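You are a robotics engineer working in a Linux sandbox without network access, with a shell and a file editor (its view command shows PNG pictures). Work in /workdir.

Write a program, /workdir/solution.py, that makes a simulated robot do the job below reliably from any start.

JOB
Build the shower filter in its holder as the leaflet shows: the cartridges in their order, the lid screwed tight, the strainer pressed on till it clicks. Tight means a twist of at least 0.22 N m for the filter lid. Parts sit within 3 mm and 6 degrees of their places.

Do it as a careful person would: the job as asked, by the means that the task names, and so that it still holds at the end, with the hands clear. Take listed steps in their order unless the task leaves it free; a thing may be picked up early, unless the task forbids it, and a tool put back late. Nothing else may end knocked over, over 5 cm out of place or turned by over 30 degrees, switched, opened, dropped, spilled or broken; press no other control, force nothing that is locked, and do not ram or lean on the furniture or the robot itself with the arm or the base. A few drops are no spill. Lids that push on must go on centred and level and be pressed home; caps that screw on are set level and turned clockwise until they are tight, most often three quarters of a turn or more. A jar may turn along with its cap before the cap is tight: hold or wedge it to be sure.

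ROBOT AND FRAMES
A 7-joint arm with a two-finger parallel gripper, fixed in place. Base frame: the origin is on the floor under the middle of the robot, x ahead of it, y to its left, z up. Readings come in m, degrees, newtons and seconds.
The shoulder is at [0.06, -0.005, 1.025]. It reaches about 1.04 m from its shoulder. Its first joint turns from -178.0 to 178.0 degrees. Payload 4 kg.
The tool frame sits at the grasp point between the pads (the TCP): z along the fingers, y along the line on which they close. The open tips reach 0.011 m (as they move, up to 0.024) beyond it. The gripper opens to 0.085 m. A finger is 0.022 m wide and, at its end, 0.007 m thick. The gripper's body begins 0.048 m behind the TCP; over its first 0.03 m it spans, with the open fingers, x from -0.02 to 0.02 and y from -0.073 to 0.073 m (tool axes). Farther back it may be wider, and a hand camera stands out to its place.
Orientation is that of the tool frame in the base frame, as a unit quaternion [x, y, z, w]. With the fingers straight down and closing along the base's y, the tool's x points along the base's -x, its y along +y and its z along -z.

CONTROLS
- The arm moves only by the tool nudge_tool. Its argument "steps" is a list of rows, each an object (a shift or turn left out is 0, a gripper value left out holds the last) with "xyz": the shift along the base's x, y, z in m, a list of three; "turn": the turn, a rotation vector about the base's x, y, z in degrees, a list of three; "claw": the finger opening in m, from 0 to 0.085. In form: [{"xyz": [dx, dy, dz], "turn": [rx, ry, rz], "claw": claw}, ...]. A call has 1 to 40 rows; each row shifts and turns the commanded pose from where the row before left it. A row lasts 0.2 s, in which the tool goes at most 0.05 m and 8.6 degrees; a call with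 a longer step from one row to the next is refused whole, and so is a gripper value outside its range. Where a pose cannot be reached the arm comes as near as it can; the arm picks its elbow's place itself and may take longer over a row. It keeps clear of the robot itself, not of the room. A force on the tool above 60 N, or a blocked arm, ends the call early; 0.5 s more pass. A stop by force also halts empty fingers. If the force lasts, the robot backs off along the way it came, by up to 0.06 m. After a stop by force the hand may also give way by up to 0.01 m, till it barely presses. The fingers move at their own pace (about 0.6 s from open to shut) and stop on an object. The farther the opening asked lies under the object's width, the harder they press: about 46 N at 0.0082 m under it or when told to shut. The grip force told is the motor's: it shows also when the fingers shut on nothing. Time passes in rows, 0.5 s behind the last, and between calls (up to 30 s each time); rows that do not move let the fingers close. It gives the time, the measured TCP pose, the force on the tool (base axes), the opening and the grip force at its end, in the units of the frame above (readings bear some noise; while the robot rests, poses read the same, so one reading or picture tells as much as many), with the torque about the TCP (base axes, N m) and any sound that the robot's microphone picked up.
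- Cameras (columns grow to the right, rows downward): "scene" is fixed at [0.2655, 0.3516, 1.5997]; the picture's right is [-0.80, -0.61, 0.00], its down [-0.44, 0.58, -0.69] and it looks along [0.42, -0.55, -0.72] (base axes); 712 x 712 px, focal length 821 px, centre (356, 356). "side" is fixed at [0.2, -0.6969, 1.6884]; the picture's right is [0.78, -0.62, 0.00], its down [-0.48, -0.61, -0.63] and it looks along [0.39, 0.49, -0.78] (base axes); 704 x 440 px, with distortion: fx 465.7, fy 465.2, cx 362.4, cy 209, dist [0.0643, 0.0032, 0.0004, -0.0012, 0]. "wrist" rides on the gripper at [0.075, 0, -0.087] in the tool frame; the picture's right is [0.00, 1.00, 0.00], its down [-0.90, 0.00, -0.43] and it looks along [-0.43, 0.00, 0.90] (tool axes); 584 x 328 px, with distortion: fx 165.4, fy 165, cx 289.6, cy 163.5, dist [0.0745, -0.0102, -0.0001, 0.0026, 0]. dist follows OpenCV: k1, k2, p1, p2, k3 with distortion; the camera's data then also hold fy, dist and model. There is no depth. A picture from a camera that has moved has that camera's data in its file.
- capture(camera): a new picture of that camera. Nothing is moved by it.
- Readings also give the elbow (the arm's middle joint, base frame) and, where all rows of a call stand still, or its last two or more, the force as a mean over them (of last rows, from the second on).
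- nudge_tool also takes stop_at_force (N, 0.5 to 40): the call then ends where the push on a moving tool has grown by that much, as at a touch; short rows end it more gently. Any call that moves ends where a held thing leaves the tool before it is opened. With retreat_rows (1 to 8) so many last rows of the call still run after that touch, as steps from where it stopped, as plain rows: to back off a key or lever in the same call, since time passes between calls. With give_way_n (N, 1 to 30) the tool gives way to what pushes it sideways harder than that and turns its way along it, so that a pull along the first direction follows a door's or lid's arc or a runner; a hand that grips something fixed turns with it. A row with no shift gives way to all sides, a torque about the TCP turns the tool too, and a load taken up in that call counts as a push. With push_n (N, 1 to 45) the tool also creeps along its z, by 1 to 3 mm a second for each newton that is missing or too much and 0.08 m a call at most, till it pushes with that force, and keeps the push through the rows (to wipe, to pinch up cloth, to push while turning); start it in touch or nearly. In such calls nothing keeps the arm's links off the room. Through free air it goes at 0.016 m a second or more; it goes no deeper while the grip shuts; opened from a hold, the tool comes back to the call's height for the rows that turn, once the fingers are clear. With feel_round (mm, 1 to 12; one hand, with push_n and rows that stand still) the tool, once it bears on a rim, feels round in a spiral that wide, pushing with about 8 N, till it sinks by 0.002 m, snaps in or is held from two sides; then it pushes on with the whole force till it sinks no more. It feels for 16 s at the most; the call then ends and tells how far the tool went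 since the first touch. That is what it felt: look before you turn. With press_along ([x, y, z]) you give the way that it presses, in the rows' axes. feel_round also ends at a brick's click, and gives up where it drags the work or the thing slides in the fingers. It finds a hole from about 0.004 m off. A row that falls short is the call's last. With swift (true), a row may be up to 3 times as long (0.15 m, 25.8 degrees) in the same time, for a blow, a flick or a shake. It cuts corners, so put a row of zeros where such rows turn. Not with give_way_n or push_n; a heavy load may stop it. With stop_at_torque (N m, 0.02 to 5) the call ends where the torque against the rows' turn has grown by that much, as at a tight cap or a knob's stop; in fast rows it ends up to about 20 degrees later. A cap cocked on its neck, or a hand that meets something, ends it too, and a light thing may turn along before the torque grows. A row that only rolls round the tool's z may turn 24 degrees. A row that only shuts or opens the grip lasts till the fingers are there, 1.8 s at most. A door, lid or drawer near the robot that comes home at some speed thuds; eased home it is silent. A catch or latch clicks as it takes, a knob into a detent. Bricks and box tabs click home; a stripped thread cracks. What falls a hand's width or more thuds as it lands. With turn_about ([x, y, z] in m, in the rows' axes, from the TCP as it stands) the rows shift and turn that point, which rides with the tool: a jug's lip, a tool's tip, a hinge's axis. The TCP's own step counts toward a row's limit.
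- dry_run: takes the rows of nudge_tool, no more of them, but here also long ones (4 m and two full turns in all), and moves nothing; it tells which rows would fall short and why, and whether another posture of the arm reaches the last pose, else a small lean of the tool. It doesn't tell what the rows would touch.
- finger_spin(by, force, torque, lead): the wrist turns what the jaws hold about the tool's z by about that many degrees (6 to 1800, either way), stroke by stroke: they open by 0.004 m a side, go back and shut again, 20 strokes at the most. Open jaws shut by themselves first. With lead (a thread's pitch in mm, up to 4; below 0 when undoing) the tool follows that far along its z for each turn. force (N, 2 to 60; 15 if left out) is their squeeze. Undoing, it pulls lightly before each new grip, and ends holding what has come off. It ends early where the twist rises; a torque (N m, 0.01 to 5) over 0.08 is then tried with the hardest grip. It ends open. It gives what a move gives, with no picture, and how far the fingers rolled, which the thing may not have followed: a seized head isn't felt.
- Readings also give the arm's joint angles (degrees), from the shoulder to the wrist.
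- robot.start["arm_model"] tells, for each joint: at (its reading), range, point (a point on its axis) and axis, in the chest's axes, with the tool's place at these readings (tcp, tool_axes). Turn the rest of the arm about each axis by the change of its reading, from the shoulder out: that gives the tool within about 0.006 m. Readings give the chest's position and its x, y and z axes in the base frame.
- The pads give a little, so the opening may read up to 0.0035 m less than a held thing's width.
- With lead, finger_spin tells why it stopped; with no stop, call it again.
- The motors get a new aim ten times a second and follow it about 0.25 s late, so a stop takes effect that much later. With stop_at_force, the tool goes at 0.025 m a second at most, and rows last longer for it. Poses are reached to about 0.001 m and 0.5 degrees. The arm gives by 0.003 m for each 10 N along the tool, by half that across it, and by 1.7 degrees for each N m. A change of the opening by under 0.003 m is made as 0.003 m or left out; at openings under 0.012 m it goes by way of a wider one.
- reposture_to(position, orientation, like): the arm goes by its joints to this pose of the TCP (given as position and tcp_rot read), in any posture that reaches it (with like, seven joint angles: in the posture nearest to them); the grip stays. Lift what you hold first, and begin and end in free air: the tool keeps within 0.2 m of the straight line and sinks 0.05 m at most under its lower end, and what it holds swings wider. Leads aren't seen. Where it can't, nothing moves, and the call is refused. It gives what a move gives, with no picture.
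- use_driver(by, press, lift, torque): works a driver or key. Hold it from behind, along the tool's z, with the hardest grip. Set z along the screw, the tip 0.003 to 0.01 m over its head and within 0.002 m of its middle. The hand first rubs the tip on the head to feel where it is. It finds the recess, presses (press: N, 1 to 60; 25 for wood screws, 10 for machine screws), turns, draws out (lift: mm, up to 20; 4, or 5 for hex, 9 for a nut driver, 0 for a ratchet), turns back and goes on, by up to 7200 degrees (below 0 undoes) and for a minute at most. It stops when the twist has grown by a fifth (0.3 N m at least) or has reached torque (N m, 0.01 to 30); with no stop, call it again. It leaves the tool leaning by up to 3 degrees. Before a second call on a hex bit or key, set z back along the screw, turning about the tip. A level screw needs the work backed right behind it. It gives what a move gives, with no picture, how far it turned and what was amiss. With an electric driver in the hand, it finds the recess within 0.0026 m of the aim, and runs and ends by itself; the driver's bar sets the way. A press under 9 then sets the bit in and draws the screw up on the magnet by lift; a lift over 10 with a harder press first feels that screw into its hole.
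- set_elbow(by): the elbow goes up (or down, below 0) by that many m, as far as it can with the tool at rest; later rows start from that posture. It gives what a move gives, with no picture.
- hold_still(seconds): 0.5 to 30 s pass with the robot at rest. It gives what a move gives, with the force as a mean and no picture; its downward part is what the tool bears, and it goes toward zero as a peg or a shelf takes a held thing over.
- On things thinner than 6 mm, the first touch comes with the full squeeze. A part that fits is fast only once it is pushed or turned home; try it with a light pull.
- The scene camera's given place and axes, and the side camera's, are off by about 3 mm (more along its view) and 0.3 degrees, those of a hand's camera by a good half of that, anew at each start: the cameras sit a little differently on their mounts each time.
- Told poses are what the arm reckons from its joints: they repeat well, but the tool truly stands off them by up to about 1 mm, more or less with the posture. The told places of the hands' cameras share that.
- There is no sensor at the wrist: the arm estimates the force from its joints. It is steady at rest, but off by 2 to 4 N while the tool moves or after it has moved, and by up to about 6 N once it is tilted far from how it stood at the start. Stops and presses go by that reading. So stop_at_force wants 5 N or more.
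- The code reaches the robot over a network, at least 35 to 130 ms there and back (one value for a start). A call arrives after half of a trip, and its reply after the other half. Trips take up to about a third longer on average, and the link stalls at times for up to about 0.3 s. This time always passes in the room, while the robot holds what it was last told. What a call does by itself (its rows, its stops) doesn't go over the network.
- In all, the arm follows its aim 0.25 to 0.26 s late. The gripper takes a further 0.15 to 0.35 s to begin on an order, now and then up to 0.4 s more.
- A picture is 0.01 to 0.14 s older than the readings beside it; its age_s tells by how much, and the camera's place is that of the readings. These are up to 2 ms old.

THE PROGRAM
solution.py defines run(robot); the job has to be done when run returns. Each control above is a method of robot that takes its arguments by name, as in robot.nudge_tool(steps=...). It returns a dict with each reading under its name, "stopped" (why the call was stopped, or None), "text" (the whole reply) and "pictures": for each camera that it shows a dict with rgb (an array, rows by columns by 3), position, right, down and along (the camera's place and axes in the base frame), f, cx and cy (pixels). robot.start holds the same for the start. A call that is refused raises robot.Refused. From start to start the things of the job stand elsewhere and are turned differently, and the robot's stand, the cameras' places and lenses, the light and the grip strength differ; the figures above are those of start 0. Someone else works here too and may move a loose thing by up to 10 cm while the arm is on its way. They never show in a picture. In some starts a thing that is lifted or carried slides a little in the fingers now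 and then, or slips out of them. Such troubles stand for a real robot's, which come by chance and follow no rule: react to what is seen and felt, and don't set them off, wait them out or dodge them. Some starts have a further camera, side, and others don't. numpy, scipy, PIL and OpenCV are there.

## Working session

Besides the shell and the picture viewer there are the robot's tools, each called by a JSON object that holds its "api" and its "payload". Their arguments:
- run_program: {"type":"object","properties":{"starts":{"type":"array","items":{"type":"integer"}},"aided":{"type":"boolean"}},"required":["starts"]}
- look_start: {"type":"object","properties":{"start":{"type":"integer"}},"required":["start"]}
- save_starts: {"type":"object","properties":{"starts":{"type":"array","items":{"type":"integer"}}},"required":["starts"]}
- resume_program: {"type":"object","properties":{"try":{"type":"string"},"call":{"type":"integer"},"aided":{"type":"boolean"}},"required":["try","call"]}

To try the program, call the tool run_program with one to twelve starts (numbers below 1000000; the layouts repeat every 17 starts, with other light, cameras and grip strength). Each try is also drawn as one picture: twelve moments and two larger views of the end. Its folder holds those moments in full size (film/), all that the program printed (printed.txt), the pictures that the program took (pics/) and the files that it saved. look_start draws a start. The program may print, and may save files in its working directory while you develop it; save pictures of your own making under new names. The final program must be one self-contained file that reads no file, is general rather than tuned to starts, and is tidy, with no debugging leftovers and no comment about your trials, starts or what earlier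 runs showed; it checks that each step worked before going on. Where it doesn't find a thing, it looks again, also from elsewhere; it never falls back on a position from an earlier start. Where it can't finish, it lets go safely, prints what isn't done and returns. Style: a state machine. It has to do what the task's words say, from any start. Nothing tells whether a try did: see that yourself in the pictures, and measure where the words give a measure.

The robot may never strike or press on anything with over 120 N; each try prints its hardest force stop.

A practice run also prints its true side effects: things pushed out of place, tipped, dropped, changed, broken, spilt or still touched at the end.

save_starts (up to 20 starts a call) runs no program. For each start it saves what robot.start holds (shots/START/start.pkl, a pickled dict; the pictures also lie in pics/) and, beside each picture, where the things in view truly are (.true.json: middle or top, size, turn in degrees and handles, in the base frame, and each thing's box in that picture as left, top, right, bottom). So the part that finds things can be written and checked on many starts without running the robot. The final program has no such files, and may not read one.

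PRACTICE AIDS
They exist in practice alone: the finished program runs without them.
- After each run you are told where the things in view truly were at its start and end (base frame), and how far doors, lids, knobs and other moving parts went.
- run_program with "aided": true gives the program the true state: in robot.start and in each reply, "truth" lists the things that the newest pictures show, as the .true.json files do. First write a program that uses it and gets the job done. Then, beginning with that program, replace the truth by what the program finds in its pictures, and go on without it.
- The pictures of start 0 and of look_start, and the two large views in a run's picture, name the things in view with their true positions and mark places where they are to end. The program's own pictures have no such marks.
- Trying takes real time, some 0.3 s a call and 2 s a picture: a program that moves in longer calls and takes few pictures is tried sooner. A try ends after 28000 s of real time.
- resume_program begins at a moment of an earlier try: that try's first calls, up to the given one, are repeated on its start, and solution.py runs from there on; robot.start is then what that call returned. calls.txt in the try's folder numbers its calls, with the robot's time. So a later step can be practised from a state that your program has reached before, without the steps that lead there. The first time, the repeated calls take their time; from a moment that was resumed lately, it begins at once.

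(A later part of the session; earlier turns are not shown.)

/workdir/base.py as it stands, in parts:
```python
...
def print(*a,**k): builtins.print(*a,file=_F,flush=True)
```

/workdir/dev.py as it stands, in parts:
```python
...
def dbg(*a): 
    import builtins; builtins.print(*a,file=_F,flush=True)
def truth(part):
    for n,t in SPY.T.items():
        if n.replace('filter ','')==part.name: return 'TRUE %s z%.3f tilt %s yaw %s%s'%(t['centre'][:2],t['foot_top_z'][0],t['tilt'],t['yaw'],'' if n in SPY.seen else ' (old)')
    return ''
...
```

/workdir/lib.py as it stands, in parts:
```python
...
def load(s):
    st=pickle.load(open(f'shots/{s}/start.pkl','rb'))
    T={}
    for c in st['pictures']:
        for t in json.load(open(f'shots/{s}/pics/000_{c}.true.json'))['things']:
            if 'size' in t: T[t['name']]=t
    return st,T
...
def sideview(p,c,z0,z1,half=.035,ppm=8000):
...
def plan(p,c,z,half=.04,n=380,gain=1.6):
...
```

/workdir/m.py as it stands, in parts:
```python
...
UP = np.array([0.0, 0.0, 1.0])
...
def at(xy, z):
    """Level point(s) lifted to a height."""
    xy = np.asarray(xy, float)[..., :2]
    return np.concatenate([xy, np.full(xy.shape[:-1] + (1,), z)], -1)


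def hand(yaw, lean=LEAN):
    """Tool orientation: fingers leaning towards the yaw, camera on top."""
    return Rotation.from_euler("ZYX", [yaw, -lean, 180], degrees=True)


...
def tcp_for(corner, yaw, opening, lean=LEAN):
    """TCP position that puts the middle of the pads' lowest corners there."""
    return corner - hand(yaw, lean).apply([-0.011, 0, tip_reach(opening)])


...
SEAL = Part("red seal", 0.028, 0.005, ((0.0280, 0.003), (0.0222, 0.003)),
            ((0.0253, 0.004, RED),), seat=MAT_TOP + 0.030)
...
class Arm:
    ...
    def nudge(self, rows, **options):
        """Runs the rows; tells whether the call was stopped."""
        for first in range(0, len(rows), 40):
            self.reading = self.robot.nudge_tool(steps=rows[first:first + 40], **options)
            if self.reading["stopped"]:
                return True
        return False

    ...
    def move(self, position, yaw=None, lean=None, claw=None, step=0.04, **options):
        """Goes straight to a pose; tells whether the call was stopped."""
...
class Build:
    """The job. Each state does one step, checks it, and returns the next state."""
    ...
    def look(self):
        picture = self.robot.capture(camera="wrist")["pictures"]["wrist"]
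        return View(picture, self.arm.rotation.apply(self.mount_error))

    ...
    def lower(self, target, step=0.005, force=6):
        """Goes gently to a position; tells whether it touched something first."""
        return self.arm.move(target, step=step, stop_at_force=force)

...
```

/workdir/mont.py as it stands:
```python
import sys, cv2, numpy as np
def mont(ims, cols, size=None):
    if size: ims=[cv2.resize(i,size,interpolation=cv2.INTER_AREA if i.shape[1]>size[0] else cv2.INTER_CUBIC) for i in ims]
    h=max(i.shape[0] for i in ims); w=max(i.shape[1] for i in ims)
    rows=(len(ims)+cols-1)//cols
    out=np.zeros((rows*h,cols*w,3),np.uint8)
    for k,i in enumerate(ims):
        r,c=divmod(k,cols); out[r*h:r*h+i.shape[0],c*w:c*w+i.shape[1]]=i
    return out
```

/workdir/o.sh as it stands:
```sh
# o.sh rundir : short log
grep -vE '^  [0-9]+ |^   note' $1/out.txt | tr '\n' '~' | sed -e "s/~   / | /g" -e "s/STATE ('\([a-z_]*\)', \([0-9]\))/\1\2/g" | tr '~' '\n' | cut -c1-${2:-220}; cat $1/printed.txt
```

{"api": "run_program", "payload": {"starts": [18], "aided": true}}

```text
start 18: the program ran to its end; ended at 231 s after 189 calls; force stops 0; side effects: none; picture: runs/018_start18/film.png
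truly, at the start (base frame, m): red seal middle [0.686, 0.02, 0.819], turned -96.0 degrees; white filter cartridge middle [0.569, -0.192, 0.818], turned -14.0 degrees; black filter cartridge middle [0.579, 0.064, 0.818], turned -27.0 degrees; orange filter cartridge middle [0.517, -0.102, 0.818], turned 168.0 degrees; clear sleeve middle [0.699, 0.162, 0.844], turned 22.0 degrees; filter lid middle [0.613, -0.416, 0.825], turned 163.0 degrees; blue strainer middle [0.546, -0.272, 0.816], turned 94.0 degrees; filter foot middle [0.631, -0.126, 0.868], turned -96.0 degrees; filter work board middle [0.616, -0.124, 0.812], turned -96.0 degrees
truly, at the end (base frame, m): red seal middle [0.631, -0.126, 0.844], turned -85.0 degrees; white filter cartridge middle [0.569, -0.192, 0.818], turned -14.0 degrees; black filter cartridge middle [0.579, 0.064, 0.818], turned -27.0 degrees; orange filter cartridge middle [0.517, -0.102, 0.818], turned 168.0 degrees; clear sleeve middle [0.699, 0.162, 0.844], turned 22.0 degrees; filter lid middle [0.613, -0.416, 0.825], turned 163.0 degrees; blue strainer middle [0.546, -0.272, 0.816], turned 94.0 degrees; filter foot middle [0.632, -0.126, 0.868], turned -96.0 degrees; filter work board middle [0.616, -0.124, 0.812], turned -96.0 degrees; filter leaflet middle [0.834, -0.146, 0.933], turned -96.0 degrees; nail care drawer middle [0.714, -0.234, 0.659], slid to 0.0 (shut 0.0, open 0.425); spare toothbrush head middle [0.808, 0.128, 0.838], turned -96.0 degrees; dabber dish middle [0.763, -0.425, 0.89], slid to -0.0 (shut 0.0, open 0.004); polish remover dabber middle [0.763, -0.425, 0.841], turned -96.0 degrees; wax warmer dial middle [0.912, -0.299, 0.841], turned to 0.0 degrees (shut 0.0, open 140.0); spare toothbrush head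 middle [0.811, 0.158, 0.838], turned -96.0 degrees
truly, parts that move: dabber dish slides from 0 (shut) to 4 (open) mm: -0 at the start, -0 to -0 on the way, -0 at the end; nail care drawer slides from 0 (shut) to 425 (open) mm: 0 at the start, 0 to 0 on the way, 0 at the end; wax warmer dial turns from 0 (shut) to 140 (open) degrees: 0 at the start, 0 to 0 on the way, 0 at the end; roller set lid turns from 0 (shut) to 92 (open) degrees: -0 at the start, -0 to -0 on the way, -0 at the end; sanitizer start button slides from 0 (shut) to 2 (open) mm: -0 at the start, -0 to -0 on the way, -0 at the end; makeup drawer slides from 0 (shut) to 425 (open) mm: 0 at the start, 0 to 0 on the way, 0 at the end
Stopped: the step 'seat_seal' keeps failing. Not done: red seal, white cartridge, black cartridge, orange cartridge, clear sleeve, lid, blue strainer
```

```bash
cd /workdir && sh o.sh runs/018_start18 330 | head -12; grep -E "fit_seal|seat_seal" runs/018_start18/out.txt | sed -e 's/M \[[^]]*\]//' | cut -c1-170 | head -36; python -c "
from lib import *
L=pickle.load(open('runs/018_start18/log.pkl','rb'))
ims=[]
for i in range(9,19):
    t,p=L[i]; T=p['truth']['red seal']; im=plan(p,T['centre'],T['centre'][2],half=.05); cv2.putText(im,str(i)+t[:12],(2,12),0,.45,(255,255,255)); ims.append(im)
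cv2.imwrite('v/a.png',mont(ims,5))"
```

```text
find_workplace7
calibrate7 | mount [[-0.2, -1.0, 0.3], [-0.0, -0.9, 0.4], [-0.1, -1.1, 0.5]] Mat(centre=array([ 0.61804565, -0.1200957 ]), yaw=-5.645881652832031) 0.40288976 [ 0.63134866 -0.1244976 ]
survey7
sight_foot7 | plan 30 16.6 | foot 0.69096667 [ 0.6316 -0.1244  0.8082]
seek7
loosen_seal7 | plan -60 14.5 | seal [0.68603494 0.01972783] None TRUE [0.686, 0.02] z0.817 tilt 0 yaw -96.0 | touch [-0.         -0.         -0.00048706] | seal [0.68287139 0.02730367] [0.68603494 0.01972783] TRUE [0.682, 0.028] z0.805 tilt 17 yaw -96.0
pick_seal7 | plan (-1, 22.664624932252366, 0) 14.9 | seal [0.6825689  0.02812506] [0.68603494 0.01972783] TRUE [0.682, 0.028] z0.805 tilt 17 yaw -96.0 | touch -0.00022233566200224875
fit_seal7 | plan 30 16.6 | held [ 0.63124615 -0.12271426] [ 0.63197518 -0.12413477  0.94358154] TRUE [0.631, -0.126] z0.943 tilt 5 yaw -86.0 | touch -0.00027444790239450345
seat_seal7 | laid [ 0.63064461 -0.12478837] [ 0.63162289 -0.12441048] TRUE [0.63, -0.126] z0.836 tilt 11 yaw -84.0 | pressed [np.float64(0.004624314512089334)] TRUE [0.631, -0.126] z0.837 tilt 9 yaw -85.0
seat_seal7 | laid [ 0.63109144 -0.12438086] [ 0.63162289 -0.12441048] TRUE [0.631, -0.126] z0.837 tilt 9 yaw -85.0 | pressed [np.float64(0.0060243145120892905)] TRUE [0.631, -0.126] z0.837 tilt 8 yaw -85.0
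seat_seal7 | laid [ 0.63166893 -0.12443047] [ 0.63162289 -0.12441048] TRUE [0.631, -0.126] z0.837 tilt 8 yaw -85.0 | pressed [np.float64(0.0037243145120893217)] TRUE [0.631, -0.126] z0.837 tilt 8 yaw -85.0
seat_seal7 | laid [ 0.63164544 -0.12437355] [ 0.63162289 -0.12441048] TRUE [0.631, -0.126] z0.837 tilt 8 yaw -85.0 | pressed [np.float64(0.003024314512089288)] TRUE [0.631, -0.126] z0.837 tilt 8 yaw -85.0
STATE ('fit_seal', 7)
  70 fit_seal/travel/rise/move t 84.8 [0.6838, 0.0012, 1.0114] F [1.1, 1.7, 0.5]  w 0.0053 48.4 J [-50, 39, -63, 99, 42, 21, -4] 
  71 fit_seal/travel/can_follow dry_run {'stopped': None, 'text': 'every row is in reach', 'every row is in reach': ''}
  72 fit_seal/travel/move t 86.4 [0.6345, -0.1515, 1.0138] F [2.4, 2.9, -1.7]  w 0.0053 47.9 J [-74, 57, -84, 92, 39, 41, 24] 
  73 fit_seal/move t 88.0 [0.6357, -0.1509, 0.967] F [2.2, 1.9, -0.6]  w 0.0053 48.4 J [-73, 59, -79, 95, 42, 35, 24] 
  74 fit_seal/look PIC 12 wrist
  75 fit_seal/settle/move t 88.8 [0.6359, -0.1523, 0.9661] F [2.6, 1.8, -1.2]  w 0.0053 48.6 J [-73, 59, -79, 95, 42, 35, 25] 
  76 fit_seal/settle/move t 89.6 [0.6359, -0.1524, 0.9664] F [2.4, 2.1, -1.6]  w 0.0053 48.3 J [-73, 59, -79, 95, 42, 35, 25] 
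  77 fit_seal/lower/move t 93.3 [0.6359, -0.1522, 0.886] F [2.1, 1.0, -0.6]  w 0.0053 47.9 J [-71, 64, -71, 99, 48, 25, 24] 
  78 fit_seal/settle/move t 94.3 [0.6365, -0.1536, 0.8875] F [3.0, 0.3, -0.2]  w 0.0053 48.5 J [-71, 64, -71, 99, 48, 26, 24] 
  79 fit_seal/settle/move t 95.0 [0.636, -0.1521, 0.8861] F [1.8, 0.4, 0.2]  w 0.0053 47.8 J [-71, 64, -71, 99, 48, 25, 24] 
  80 fit_seal/settle/move t 95.7 [0.6362, -0.1521, 0.8862] F [1.6, 0.6, 0.1]  w 0.0053 48.2 J [-71, 64, -71, 99, 48, 25, 24] 
  81 fit_seal/touch_down/lower/move t 96.7 [0.6357, -0.1527, 0.8777] F [1.1, 3.1, 0.1]  w 0.0053 48.3 J [-71, 64, -69, 100, 48, 24, 23] 
  82 fit_seal/touch_down/settle/move t 97.4 [0.6359, -0.153, 0.8778] F [1.8, 3.2, 0.2]  w 0.0053 48.0 J [-71, 65, -70, 99, 48, 24, 24] 
  83 fit_seal/touch_down/settle/move t 98.2 [0.6358, -0.1532, 0.8769] F [1.4, 2.6, 0.0]  w 0.0053 47.8 J [-71, 65, -70, 100, 48, 24, 24] 
  84 fit_seal/touch_down/settle/move t 98.9 [0.637, -0.1519, 0.8779] F [0.6, 3.1, 0.7]  w 0.0053 48.5 J [-71, 64, -70, 99, 48, 25, 24] 
  85 fit_seal/touch_down/lower/move t 101.6 [0.6364, -0.1526, 0.8742] F [2.6, 4.1, 4.3]  w 0.0053 48.0 J [-71, 65, -70, 100, 49, 24, 24] 
  86 fit_seal/touch_down/move t 102.4 [0.6364, -0.1526, 0.8742] F [2.3, 4.1, 4.6]  w 0.0053 48.4 J [-71, 65, -70, 100, 49, 24, 24] 
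  87 fit_seal/grip t 103.9 [0.6359, -0.1528, 0.8744] F [1.9, 2.9, -0.2]  w 0.0129 0.0 J [-71, 65, -70, 100, 48, 24, 24] 
  88 fit_seal/move t 105.3 [0.6354, -0.1531, 0.8832] F [0.3, 1.9, -1.5]  w 0.0129 0.2 J [-71, 63, -70, 100, 48, 24, 23] 
STATE ('seat_seal', 7)
  89 seat_seal/view_filter/travel/rise/move t 106.8 [0.6357, -0.153, 1.0139] F [2.2, -0.1, -0.4]  w 0.0129 0.1 J [-74, 56, -83, 91, 38, 41, 26] 
  90 seat_seal/view_filter/travel/can_follow dry_run {'stopped': None, 'text': 'every row is in reach', 'every row is in reach': ''}
  91 seat_seal/view_filter/travel/move t 108.3 [0.6285, -0.126, 1.0129] F [1.9, 2.8, 1.2]  w 0.0756 0.0 J [-67, 50, -79, 88, 37, 49, 20] 
  92 seat_seal/view_filter/move t 109.0 [0.6288, -0.1259, 0.9872] F [0.3, 1.2, -0.7]  w 0.0756 0.1 J [-66, 51, -77, 90, 38, 46, 20] 
  93 seat_seal/view_filter/look PIC 13 wrist
  94 seat_seal/move t 110.3 [0.629, -0.1263, 0.9869] F [0.9, 0.9, -0.4]  w 0.0483 0.0 J [-66, 51, -76, 90, 39, 45, 19] 
  95 seat_seal/lower/move t 114.9 [0.629, -0.126, 0.8865] F [3.4, 3.0, -0.3]  w 0.0483 0.1 J [-64, 57, -67, 97, 47, 33, 16] 
  96 seat_seal/settle/move t 115.6 [0.6278, -0.1266, 0.888] F [4.0, 3.7, -0.2]  w 0.0483 0.1 J [-64, 57, -68, 98, 47, 33, 16] 
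  97 seat_seal/settle/move t 116.3 [0.6288, -0.1263, 0.8868] F [3.5, 3.5, 0.1]  w 0.0483 0.0 J [-64, 56, -67, 98, 47, 32, 16] 
  98 seat_seal/settle/move t 117.1 [0.6288, -0.1263, 0.887] F [3.8, 4.2, 0.4]  w 0.0483 0.0 J [-64, 57, -67, 97, 47, 33, 16] 
  99 seat_seal/lower/move t 120.4 [0.6293, -0.126, 0.8718] F [2.6, 4.4, 0.8]  w 0.0486 0.2 J [-63, 58, -65, 98, 48, 30, 16] stopped in row 12: the force on the tool chang
  100 seat_seal/move t 121.1 [0.628, -0.1262, 0.8966] F [4.9, 3.0, -0.9]  w 0.0483 0.0 J [-64, 55, -68, 97, 45, 34, 17] 
  101 seat_seal/look PIC 14 wrist
STATE ('seat_seal', 7)
  102 seat_seal/view_filter/travel/rise/move t 122.5 [0.6283, -0.1266, 1.013] F [2.3, 3.4, -0.5]  w 0.0483 0.1 J [-67, 49, -79, 88, 37, 49, 20] 
```

View /workdir/v/a.png

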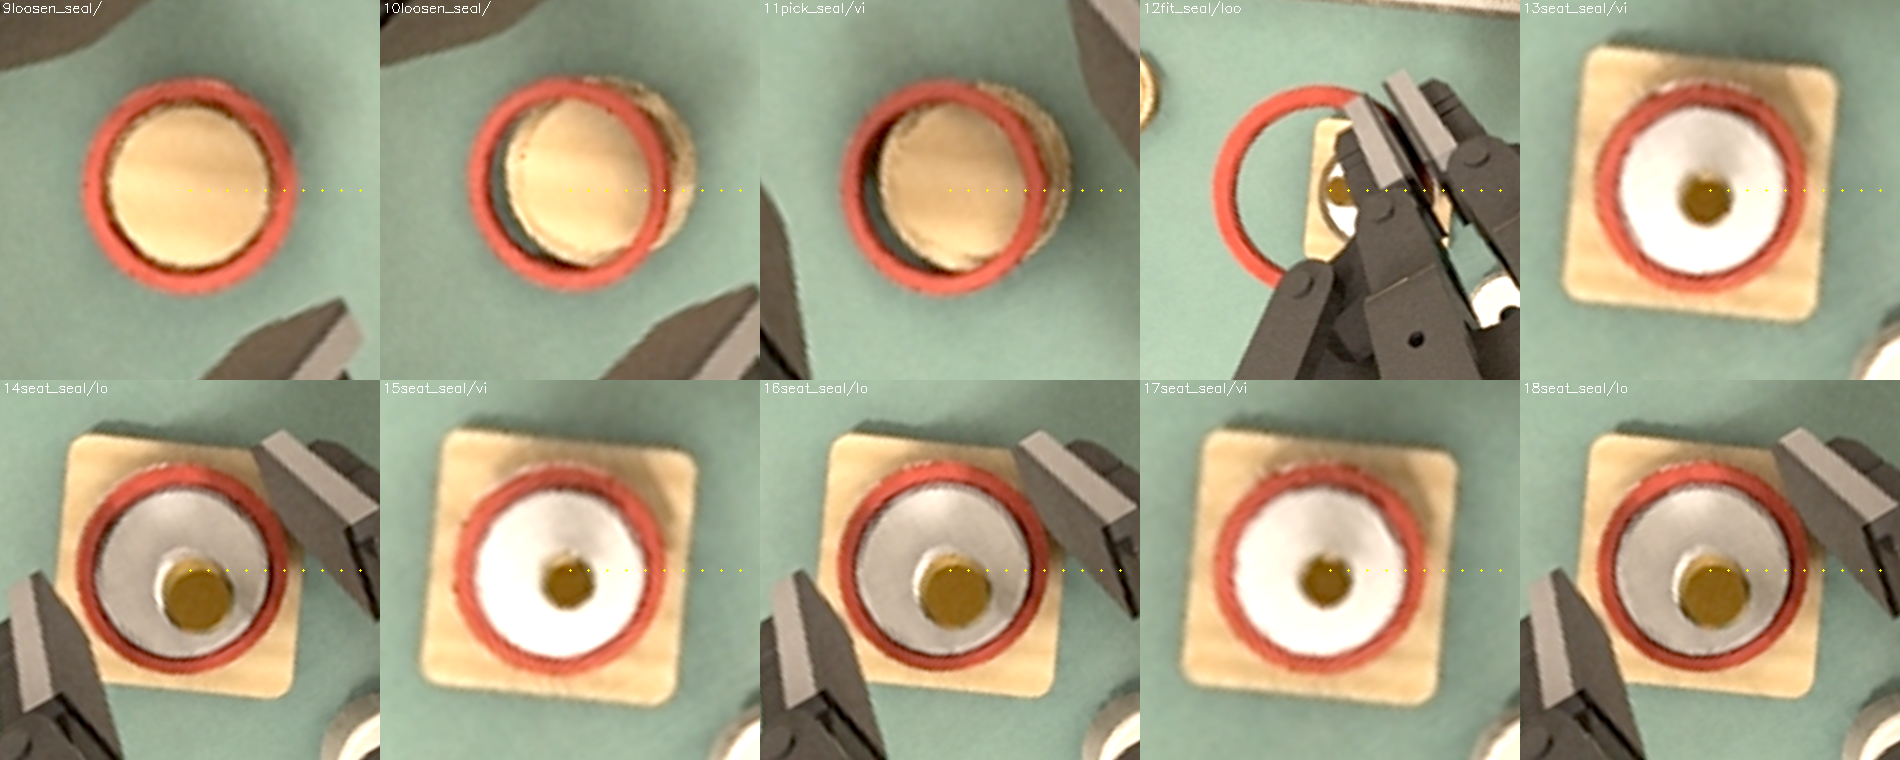

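```bash
cd /workdir && cat > x.py <<'E'
def run(robot):
    B=Build(robot); arm=B.arm; arm.yaw,arm.lean=30,35; axis=np.array([.6316,-.1244])
    p0=arm.position; cmd=np.zeros(3)
    def do(tag,rows):
        nonlocal cmd
        for r in rows: cmd=cmd+r.get('xyz',[0,0,0])
        arm.nudge(rows); dbg('X',tag,((arm.position-p0-cmd)*1000).round(1),(arm.rotation*hand(30).inv()).as_rotvec(degrees=True).round(1),arm.reading['joint angles'][2])
    for i in range(3): do('zero',[{}])
    for i in range(6): do('.3',[{'xyz':[.0003,0,0]}])
    for i in range(3): do('jig',[{'xyz':[0,0,.003]},{'xyz':[0,0,-.003]}])
    for i in range(2): do('up',[{'xyz':[0,0,.02]}]); do('down',[{'xyz':[0,0,-.02]}])
    for i in range(2): do('side',[{'xyz':[0,.02,0]}]); do('back',[{'xyz':[0,-.005,0]}]*4)
    for yaw,F in ((30,20),(-40,20),(30,35)):
        target = tcp_for(at(axis, SEAL.seat + SEAL.height), yaw, 0.047)
        arm.move(at(target,.97), yaw, claw=0.047)
        B.lower(target+.012*UP)
        for i in range(7):
            arm.nudge([{'xyz':[0,0,-.002]}]); dbg('X',((arm.position-target)*1000).round(1),arm.reading['force'],arm.opening)
            if arm.reading['force'][2]>F: break
        B.look(); dbg('X',truth(SEAL)); arm.move(target+.03*UP); B.look(); dbg('X',truth(SEAL)); robot.capture(camera='scene'); robot.capture(camera='side')
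E
cat m.py x.py dev.py > solution.py
```

```text
(no output)
```

{"api": "resume_program", "payload": {"try": "018_start18", "call": 92, "aided": true}}

```text
start 18: the program ran to its end; ended at 166 s after 62 calls; force stops 0; side effects: none; picture: runs/019_start18/film.png
truly, at the start (base frame, m): red seal middle [0.686, 0.02, 0.819], turned -96.0 degrees; white filter cartridge middle [0.569, -0.192, 0.818], turned -14.0 degrees; black filter cartridge middle [0.579, 0.064, 0.818], turned -27.0 degrees; orange filter cartridge middle [0.517, -0.102, 0.818], turned 168.0 degrees; clear sleeve middle [0.699, 0.162, 0.844], turned 22.0 degrees; filter lid middle [0.613, -0.416, 0.825], turned 163.0 degrees; blue strainer middle [0.546, -0.272, 0.816], turned 94.0 degrees; filter foot middle [0.631, -0.126, 0.868], turned -96.0 degrees; filter work board middle [0.616, -0.124, 0.812], turned -96.0 degrees
truly, at the end (base frame, m): red seal middle [0.63, -0.126, 0.845], turned -86.0 degrees; white filter cartridge middle [0.569, -0.192, 0.818], turned -14.0 degrees; black filter cartridge middle [0.579, 0.064, 0.818], turned -27.0 degrees; orange filter cartridge middle [0.517, -0.102, 0.818], turned 168.0 degrees; clear sleeve middle [0.699, 0.162, 0.844], turned 22.0 degrees; filter lid middle [0.613, -0.416, 0.825], turned 163.0 degrees; blue strainer middle [0.546, -0.272, 0.816], turned 94.0 degrees; filter foot middle [0.631, -0.126, 0.868], turned -96.0 degrees; filter work board middle [0.616, -0.124, 0.812], turned -96.0 degrees; filter leaflet middle [0.834, -0.146, 0.933], turned -96.0 degrees; nail care drawer middle [0.714, -0.234, 0.659], slid to 0.0 (shut 0.0, open 0.425); spare toothbrush head middle [0.808, 0.128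, 0.838], turned -96.0 degrees; dabber dish middle [0.763, -0.425, 0.89], slid to -0.0 (shut 0.0, open 0.004); polish remover dabber middle [0.763, -0.425, 0.841], turned -96.0 degrees; wax warmer dial middle [0.912, -0.299, 0.841], turned to 0.0 degrees (shut 0.0, open 140.0); spare toothbrush head middle [0.811, 0.158, 0.838], turned -96.0 degrees
truly, parts that move: dabber dish slides from 0 (shut) to 4 (open) mm: -0 at the start, -0 to -0 on the way, -0 at the end; nail care drawer slides from 0 (shut) to 425 (open) mm: 0 at the start, 0 to 0 on the way, 0 at the end; wax warmer dial turns from 0 (shut) to 140 (open) degrees: 0 at the start, 0 to 0 on the way, 0 at the end; roller set lid turns from 0 (shut) to 92 (open) degrees: -0 at the start, -0 to -0 on the way, -0 at the end; sanitizer start button slides from 0 (shut) to 2 (open) mm: -0 at the start, -0 to -0 on the way, -0 at the end; makeup drawer slides from 0 (shut) to 425 (open) mm: 0 at the start, 0 to 0 on the way, 0 at the end
```

```bash
cd /workdir && grep -vE "^  [0-9]" $(ls -d runs/* | tail -1)/out.txt
```

```text
X zero [ 0.3 -0.3 -0.2] [ 0.2  0.1 -0. ] -77.1
X zero [ 0.3 -0.3 -0.2] [ 0.2  0.1 -0. ] -77.1
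X zero [ 0.3 -0.3 -0.2] [ 0.2  0.1 -0.2] -77.1
X .3 [-0.  -0.3 -0.2] [ 0.2  0.1 -0. ] -77.1
X .3 [-0.3 -0.3 -0.2] [ 0.2  0.1 -0. ] -77.1
X .3 [-0.6 -0.3 -0.2] [ 0.2  0.1 -0. ] -77.1
X .3 [-0.1 -0.1 -0.1] [ 0.2  0.1 -0. ] -77.0
X .3 [-0.5 -0.2 -0.1] [ 0.2  0.1 -0.2] -77.0
X .3 [-0.8 -0.2 -0.1] [ 0.2  0.1 -0. ] -77.0
X jig [-0.6 -0.4 -0.3] [ 0.2  0.1 -0. ] -76.9
X jig [-0.6 -0.2 -0.3] [ 0.2  0.1 -0. ] -76.9
X jig [-0.6 -0.2 -0.1] [ 0.2  0.1 -0. ] -76.9
X up [-0.1 -0.3  0. ] [ 0.3  0.2 -0.1] -79.0
X down [ 0.3 -0.6  0. ] [ 0.2  0.1 -0. ] -77.3
X up [-0.6 -0.5 -0.3] [ 0.2  0.1 -0.2] -78.7
X down [-0.4 -0.6  0. ] [ 0.2  0.1 -0. ] -77.0
X side [-0.2 -0.8 -0.1] [ 0.2  0.1 -0. ] -76.2
X back [ 0.1 -1.3  0. ] [ 0.3  0.  -0.1] -77.5
X side [ 0.2 -0.4 -0.5] [ 0.2  0.1 -0.2] -76.6
X back [ 0.  -1.4 -0.5] [ 0.3  0.  -0.1] -77.1
X [-0.2 -1.1  9.3] [2.6, 0.5, 0.1] 0.0476
X [ 0.1 -0.9  7.6] [2.6, 1.3, -0.3] 0.0476
X [ 0.1 -0.8  7.1] [2.3, 1.2, 2.1] 0.0476
X [ 0.  -0.7  6.5] [1.5, 1.1, 3.8] 0.0476
X [ 0.5 -0.3  4.7] [2.0, 2.4, 5.2] 0.0476
X [ 0.5 -0.4  4.6] [1.7, 3.4, 7.9] 0.0479
X [ 0.6 -0.4  4.4] [0.7, 3.5, 11.3] 0.0479
X TRUE [0.631, -0.126] z0.837 tilt 10 yaw -85.0
X TRUE [0.631, -0.126] z0.837 tilt 10 yaw -85.0
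X [0.3 0.4 7.6] [1.3, 2.4, -1.7] 0.0476
X [0.5 0.7 6.6] [1.7, 2.3, -1.1] 0.0476
X [-0.   0.6  4.8] [3.1, 4.1, -0.4] 0.0479
X [0.7 0.3 3.1] [3.8, 3.9, -0.1] 0.0479
X [0.5 0.6 1.5] [3.7, 4.1, 2.0] 0.0483
X [0.3 0.8 0.1] [3.3, 4.5, 2.6] 0.0483
X [ 0.4  0.8 -0. ] [3.2, 3.0, 5.3] 0.0483
X TRUE [0.63, -0.126] z0.837 tilt 10 yaw -86.0
X TRUE [0.63, -0.126] z0.837 tilt 10 yaw -86.0
X [0.1 0.3 9.4] [0.8, 2.3, -0.3] 0.0465
X [0.1 0.2 7.1] [1.4, 2.3, 0.0] 0.0465
X [ 0.1 -0.   5.2] [1.4, 2.5, 0.6] 0.0465
X [ 0.3 -0.1  4.9] [0.3, 2.3, 4.4] 0.0465
X [ 0.4 -0.2  4.7] [-0.2, 2.2, 5.7] 0.0465
X [ 0.6 -0.1  4.4] [-1.3, 2.4, 8.6] 0.0469
X [ 0.6 -0.1  4.3] [-0.7, 2.6, 11.7] 0.0469
X TRUE [0.63, -0.126] z0.837 tilt 10 yaw -86.0
X TRUE [0.63, -0.126] z0.837 tilt 9 yaw -86.0
```

```bash
cd /workdir && python -c "
from lib import *
L=pickle.load(open('runs/019_start18/log.pkl','rb'))
ims=[]
for i in (0,1,4,5,8):
    t,p=L[i]; T=p['truth']['red seal']; im=plan(p,[.6316,-.1244],.848,half=.04); cv2.putText(im,str(i)+t[:12],(2,12),0,.45,(255,255,255)); ims.append(im)
for i in (2,3,6,7):
    ims.append(sideview(L[i][1],[.631,-.126,0],.80,.895,half=.0475,ppm=4000)); print(L[i][1]['position'])
cv2.imwrite('v/a.png',mont(ims,5))"
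```

```text
[0.4115 0.604  1.4342]
[ 0.096  -0.6974  1.4342]
[0.4115 0.604  1.4342]
[ 0.096  -0.6974  1.4342]
```

View /workdir/v/a.png

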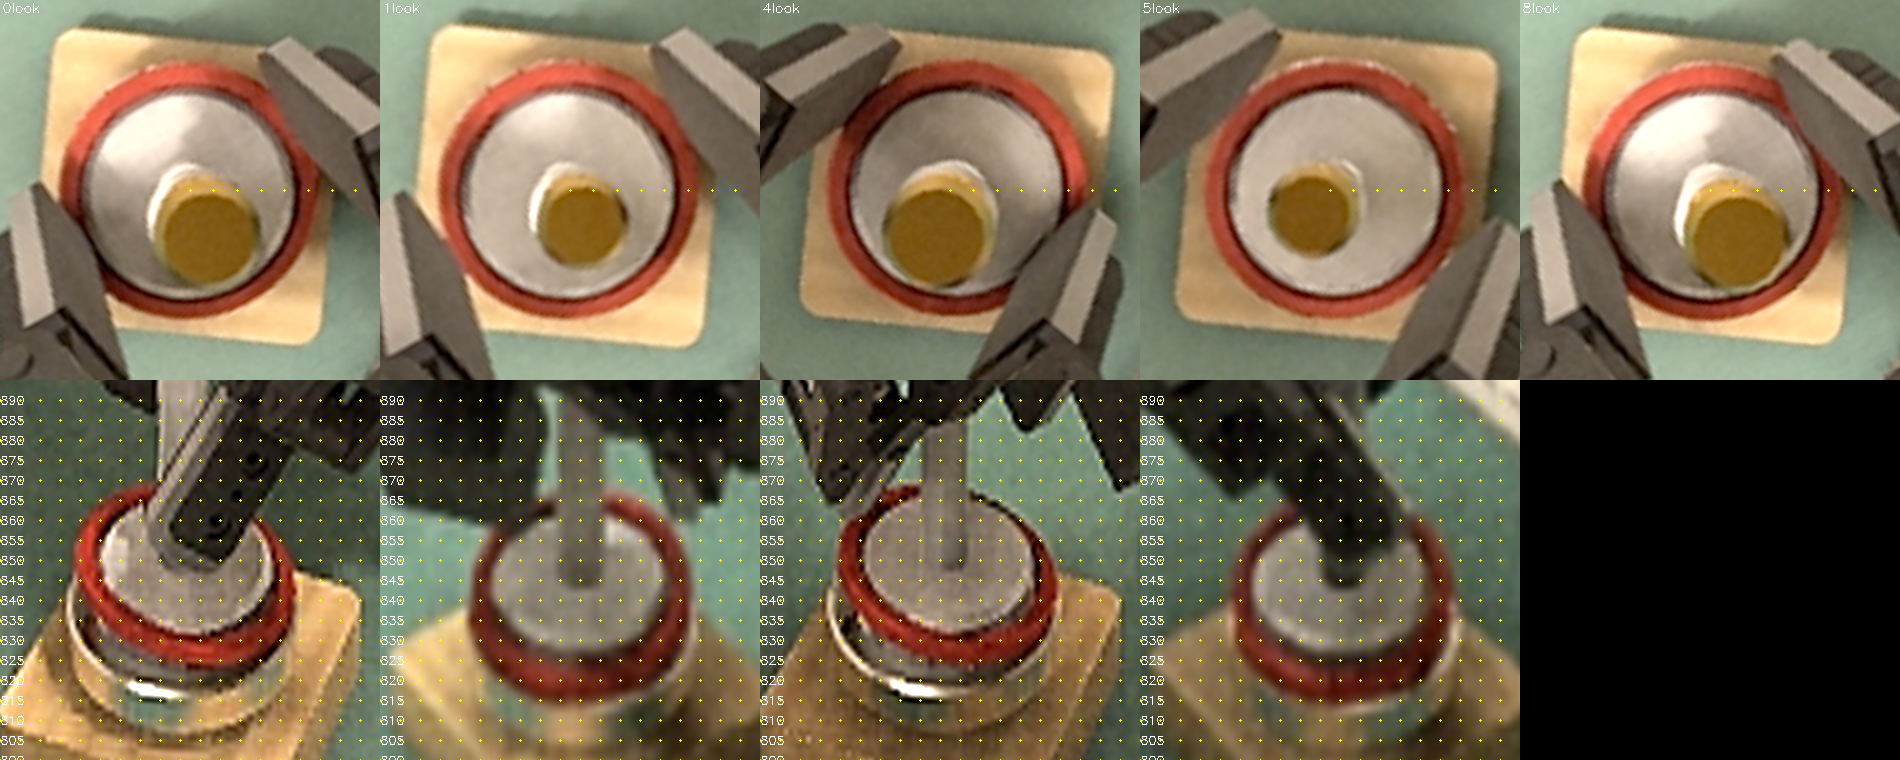

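```bash
cd /workdir && cat > x.py <<'E'
def run(robot):
    B=Build(robot); arm=B.arm; arm.yaw,arm.lean=30,35; axis=np.array([.6316,-.1244])
    for yaw,F in ((30,40),(75,40),(30,40)):
        target = tcp_for(at(axis, SEAL.seat + SEAL.height), yaw, 0.046)
        arm.move(at(target,.97), yaw, claw=0.046)
        B.lower(target+.012*UP)
        for i in range(14):
            arm.nudge([{'xyz':[0,0,-.003]}]); B.look(); dbg('X',((arm.position-target)*1000).round(1),arm.reading['force'],arm.reading['ft_torque'],arm.opening,arm.reading.get('heard',''),SPY.T['red seal']['centre'],SPY.T['red seal']['tilt'])
            if arm.reading['force'][2]>F: break
        arm.move(target+.05*UP); B.look(); dbg('X',truth(SEAL))
E
cat m.py x.py dev.py > solution.py
```

```text
(no output)
```

{"api": "resume_program", "payload": {"try": "018_start18", "call": 92, "aided": true}}

```text
start 18: the program ran to its end; ended at 163 s after 90 calls; force stops 0; side effects: none; picture: runs/020_start18/film.png
truly, at the start (base frame, m): red seal middle [0.686, 0.02, 0.819], turned -96.0 degrees; white filter cartridge middle [0.569, -0.192, 0.818], turned -14.0 degrees; black filter cartridge middle [0.579, 0.064, 0.818], turned -27.0 degrees; orange filter cartridge middle [0.517, -0.102, 0.818], turned 168.0 degrees; clear sleeve middle [0.699, 0.162, 0.844], turned 22.0 degrees; filter lid middle [0.613, -0.416, 0.825], turned 163.0 degrees; blue strainer middle [0.546, -0.272, 0.816], turned 94.0 degrees; filter foot middle [0.631, -0.126, 0.868], turned -96.0 degrees; filter work board middle [0.616, -0.124, 0.812], turned -96.0 degrees
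truly, at the end (base frame, m): red seal middle [0.632, -0.126, 0.841], turned -86.0 degrees; white filter cartridge middle [0.569, -0.192, 0.818], turned -14.0 degrees; black filter cartridge middle [0.579, 0.064, 0.818], turned -27.0 degrees; orange filter cartridge middle [0.517, -0.102, 0.818], turned 168.0 degrees; clear sleeve middle [0.699, 0.162, 0.844], turned 22.0 degrees; filter lid middle [0.613, -0.416, 0.825], turned 163.0 degrees; blue strainer middle [0.547, -0.272, 0.816], turned 94.0 degrees; filter foot middle [0.631, -0.126, 0.868], turned -97.0 degrees; filter work board middle [0.616, -0.124, 0.812], turned -96.0 degrees; filter leaflet middle [0.834, -0.146, 0.933], turned -96.0 degrees; nail care drawer middle [0.714, -0.234, 0.659], slid to 0.0 (shut 0.0, open 0.425); spare toothbrush head middle [0.808, 0.128, 0.838], turned -96.0 degrees; dabber dish middle [0.763, -0.425, 0.89], slid to -0.0 (shut 0.0, open 0.004); polish remover dabber middle [0.763, -0.425, 0.841], turned -96.0 degrees; wax warmer dial middle [0.912, -0.299, 0.841], turned to 0.0 degrees (shut 0.0, open 140.0); spare toothbrush head middle [0.811, 0.158, 0.838], turned -96.0 degrees
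truly, parts that move: dabber dish slides from 0 (shut) to 4 (open) mm: -0 at the start, -0 to -0 on the way, -0 at the end; nail care drawer slides from 0 (shut) to 425 (open) mm: 0 at the start, 0 to 0 on the way, 0 at the end; wax warmer dial turns from 0 (shut) to 140 (open) degrees: 0 at the start, 0 to 0 on the way, 0 at the end
```

```bash
cd /workdir && grep -vE "^  [0-9]" $(ls -d runs/* | tail -1)/out.txt
```

```text
X [-0.3 -1.2  7.9] [1.4, 3.6, 0.3] [-0.5, 0.17, -0.02] 0.0465  [0.63, -0.126, 0.846] 11
X [-0.2 -0.9  6.4] [2.2, 3.3, 2.7] [-0.48, 0.29, 0.0] 0.0465  [0.63, -0.126, 0.846] 10
X [ 0.2 -0.7  4.5] [1.2, 3.8, 5.1] [-0.39, 0.31, 0.11] 0.0469  [0.631, -0.126, 0.846] 10
X [ 0.3 -0.7  4.2] [0.0, 3.8, 8.7] [-0.42, 0.35, 0.04] 0.0469  [0.631, -0.126, 0.845] 10
X [ 0.7 -0.6  1.8] [2.0, 3.9, 10.2] [-0.36, 0.32, 0.06] 0.0465  [0.631, -0.126, 0.843] 5
X [ 1.4 -0.5  0.4] [1.6, 3.7, 10.9] [-0.33, 0.26, 0.03] 0.0469  [0.631, -0.126, 0.842] 1
X [ 1.5 -0.6  0. ] [1.2, 4.2, 14.3] [-0.28, 0.26, 0.01] 0.0469  [0.632, -0.126, 0.841] 1
X [ 1.7 -0.7 -0.3] [0.0, 3.9, 19.8] [-0.18, 0.36, 0.12] 0.0473  [0.632, -0.126, 0.841] 1
X [ 1.8 -0.8 -0.4] [-1.2, 2.3, 24.8] [-0.03, 0.47, 0.15] 0.0473  [0.632, -0.126, 0.841] 1
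X [ 1.8 -0.8 -0.6] [-3.0, 2.4, 29.6] [0.05, 0.52, 0.11] 0.0476  [0.632, -0.126, 0.841] 1
X [ 1.8 -0.7 -0.8] [-3.7, 2.2, 32.9] [0.14, 0.59, 0.17] 0.0476  [0.632, -0.126, 0.841] 0
X [ 1.6 -0.6 -1. ] [-5.8, 2.7, 38.2] [0.21, 0.63, 0.22] 0.0479  [0.632, -0.126, 0.841] 0
X [ 1.7 -0.6 -1.1] [-7.1, 2.8, 43.1] [0.2, 0.68, 0.21] 0.0483  [0.632, -0.126, 0.841] 0
X TRUE [0.631, -0.126] z0.838 tilt 0 yaw -86.0
X [-0.1  0.2  8.4] [1.7, 0.1, 0.2] [-0.16, 0.18, 0.28] 0.0458  [0.631, -0.126, 0.841] 0
X [-0.3  0.5  5.2] [2.1, 0.1, 0.0] [-0.1, 0.19, 0.29] 0.0458  [0.631, -0.126, 0.841] 0
X [-0.1  0.2  3. ] [2.0, 0.2, 0.4] [-0.13, 0.23, 0.3] 0.0458  [0.631, -0.126, 0.841] 0
X [-0.3  0.4  0.1] [2.0, 0.5, 1.6] [-0.18, 0.27, 0.32] 0.0465  [0.631, -0.126, 0.841] 0
X [-0.2  0.4 -0.2] [1.1, 0.4, 5.7] [-0.16, 0.32, 0.3] 0.0465  [0.631, -0.126, 0.841] 0
X [-0.1  0.4 -0.3] [0.3, 0.5, 10.4] [-0.15, 0.38, 0.32] 0.0465  [0.631, -0.126, 0.841] 0
X [-0.   0.3 -0.4] [-0.8, 0.4, 15.0] [-0.11, 0.49, 0.33] 0.0469  [0.631, -0.126, 0.841] 0
X [ 0.1  0.3 -0.6] [-1.7, 0.4, 19.5] [-0.08, 0.58, 0.35] 0.0469  [0.631, -0.126, 0.841] 0
X [ 0.2  0.3 -0.7] [-2.6, 0.1, 24.1] [0.0, 0.64, 0.35] 0.0473  [0.631, -0.126, 0.841] 0
X [ 0.2  0.3 -0.8] [-1.7, 0.5, 28.3] [-0.01, 0.72, 0.31] 0.0473  [0.632, -0.126, 0.841] 0
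X [ 0.2  0.2 -0.9] [-2.5, 0.4, 32.9] [-0.01, 0.84, 0.33] 0.0476  [0.632, -0.126, 0.841] 0
X [ 0.3  0.2 -1. ] [-3.2, 0.2, 35.8] [0.05, 0.85, 0.36] 0.0476  [0.632, -0.126, 0.841] 0
X [ 0.4  0.2 -1. ] [-4.3, 0.0, 40.4] [0.06, 0.92, 0.36] 0.0479  [0.632, -0.126, 0.841] 0
X TRUE [0.632, -0.126] z0.838 tilt 0 yaw -86.0
X [0.1 0.  8.7] [1.6, 2.6, 0.4] [-0.38, 0.25, 0.06] 0.0458  [0.632, -0.126, 0.841] 0
X [ 0.2 -0.1  5.1] [1.8, 1.2, 0.1] [-0.17, 0.25, 0.17] 0.0458  [0.632, -0.126, 0.841] 0
X [ 0.2 -0.1  3.1] [2.4, 1.8, 0.5] [-0.29, 0.36, 0.13] 0.0458  [0.632, -0.126, 0.841] 0
X [0.3 0.1 0.4] [2.1, 2.5, 0.1] [-0.33, 0.31, 0.04] 0.0458  [0.632, -0.126, 0.841] 0
X [ 0.5 -0.1  0. ] [1.3, 2.6, 4.3] [-0.26, 0.36, 0.05] 0.0465  [0.632, -0.126, 0.841] 0
X [ 0.6 -0.1 -0.1] [-0.3, 2.8, 9.9] [-0.29, 0.38, 0.06] 0.0465  [0.632, -0.126, 0.841] 0
X [ 0.7 -0.2 -0.4] [-0.2, 2.8, 14.2] [-0.2, 0.4, 0.06] 0.0469  [0.632, -0.126, 0.841] 0
X [ 0.7 -0.2 -0.5] [-1.7, 2.7, 19.3] [-0.17, 0.45, 0.07] 0.0469  [0.632, -0.126, 0.841] 0
X [ 0.8 -0.3 -0.7] [-3.2, 2.4, 24.4] [-0.1, 0.51, 0.09] 0.0473  [0.632, -0.126, 0.841] 0
X [ 0.9 -0.3 -0.8] [-4.8, 2.2, 29.2] [0.04, 0.59, 0.13] 0.0476  [0.632, -0.126, 0.841] 0
X [ 0.9 -0.3 -0.9] [-6.3, 0.9, 35.0] [0.06, 0.65, 0.19] 0.0479  [0.632, -0.126, 0.841] 0
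X [ 0.8 -0.3 -1.1] [-7.2, 2.0, 37.7] [0.07, 0.68, 0.17] 0.0483  [0.632, -0.126, 0.841] 0
X [ 0.8 -0.5 -1.1] [-9.9, 1.6, 43.3] [0.0, 0.58, 0.23] 0.0479  [0.632, -0.126, 0.841] 0
X TRUE [0.632, -0.126] z0.838 tilt 0 yaw -86.0
```

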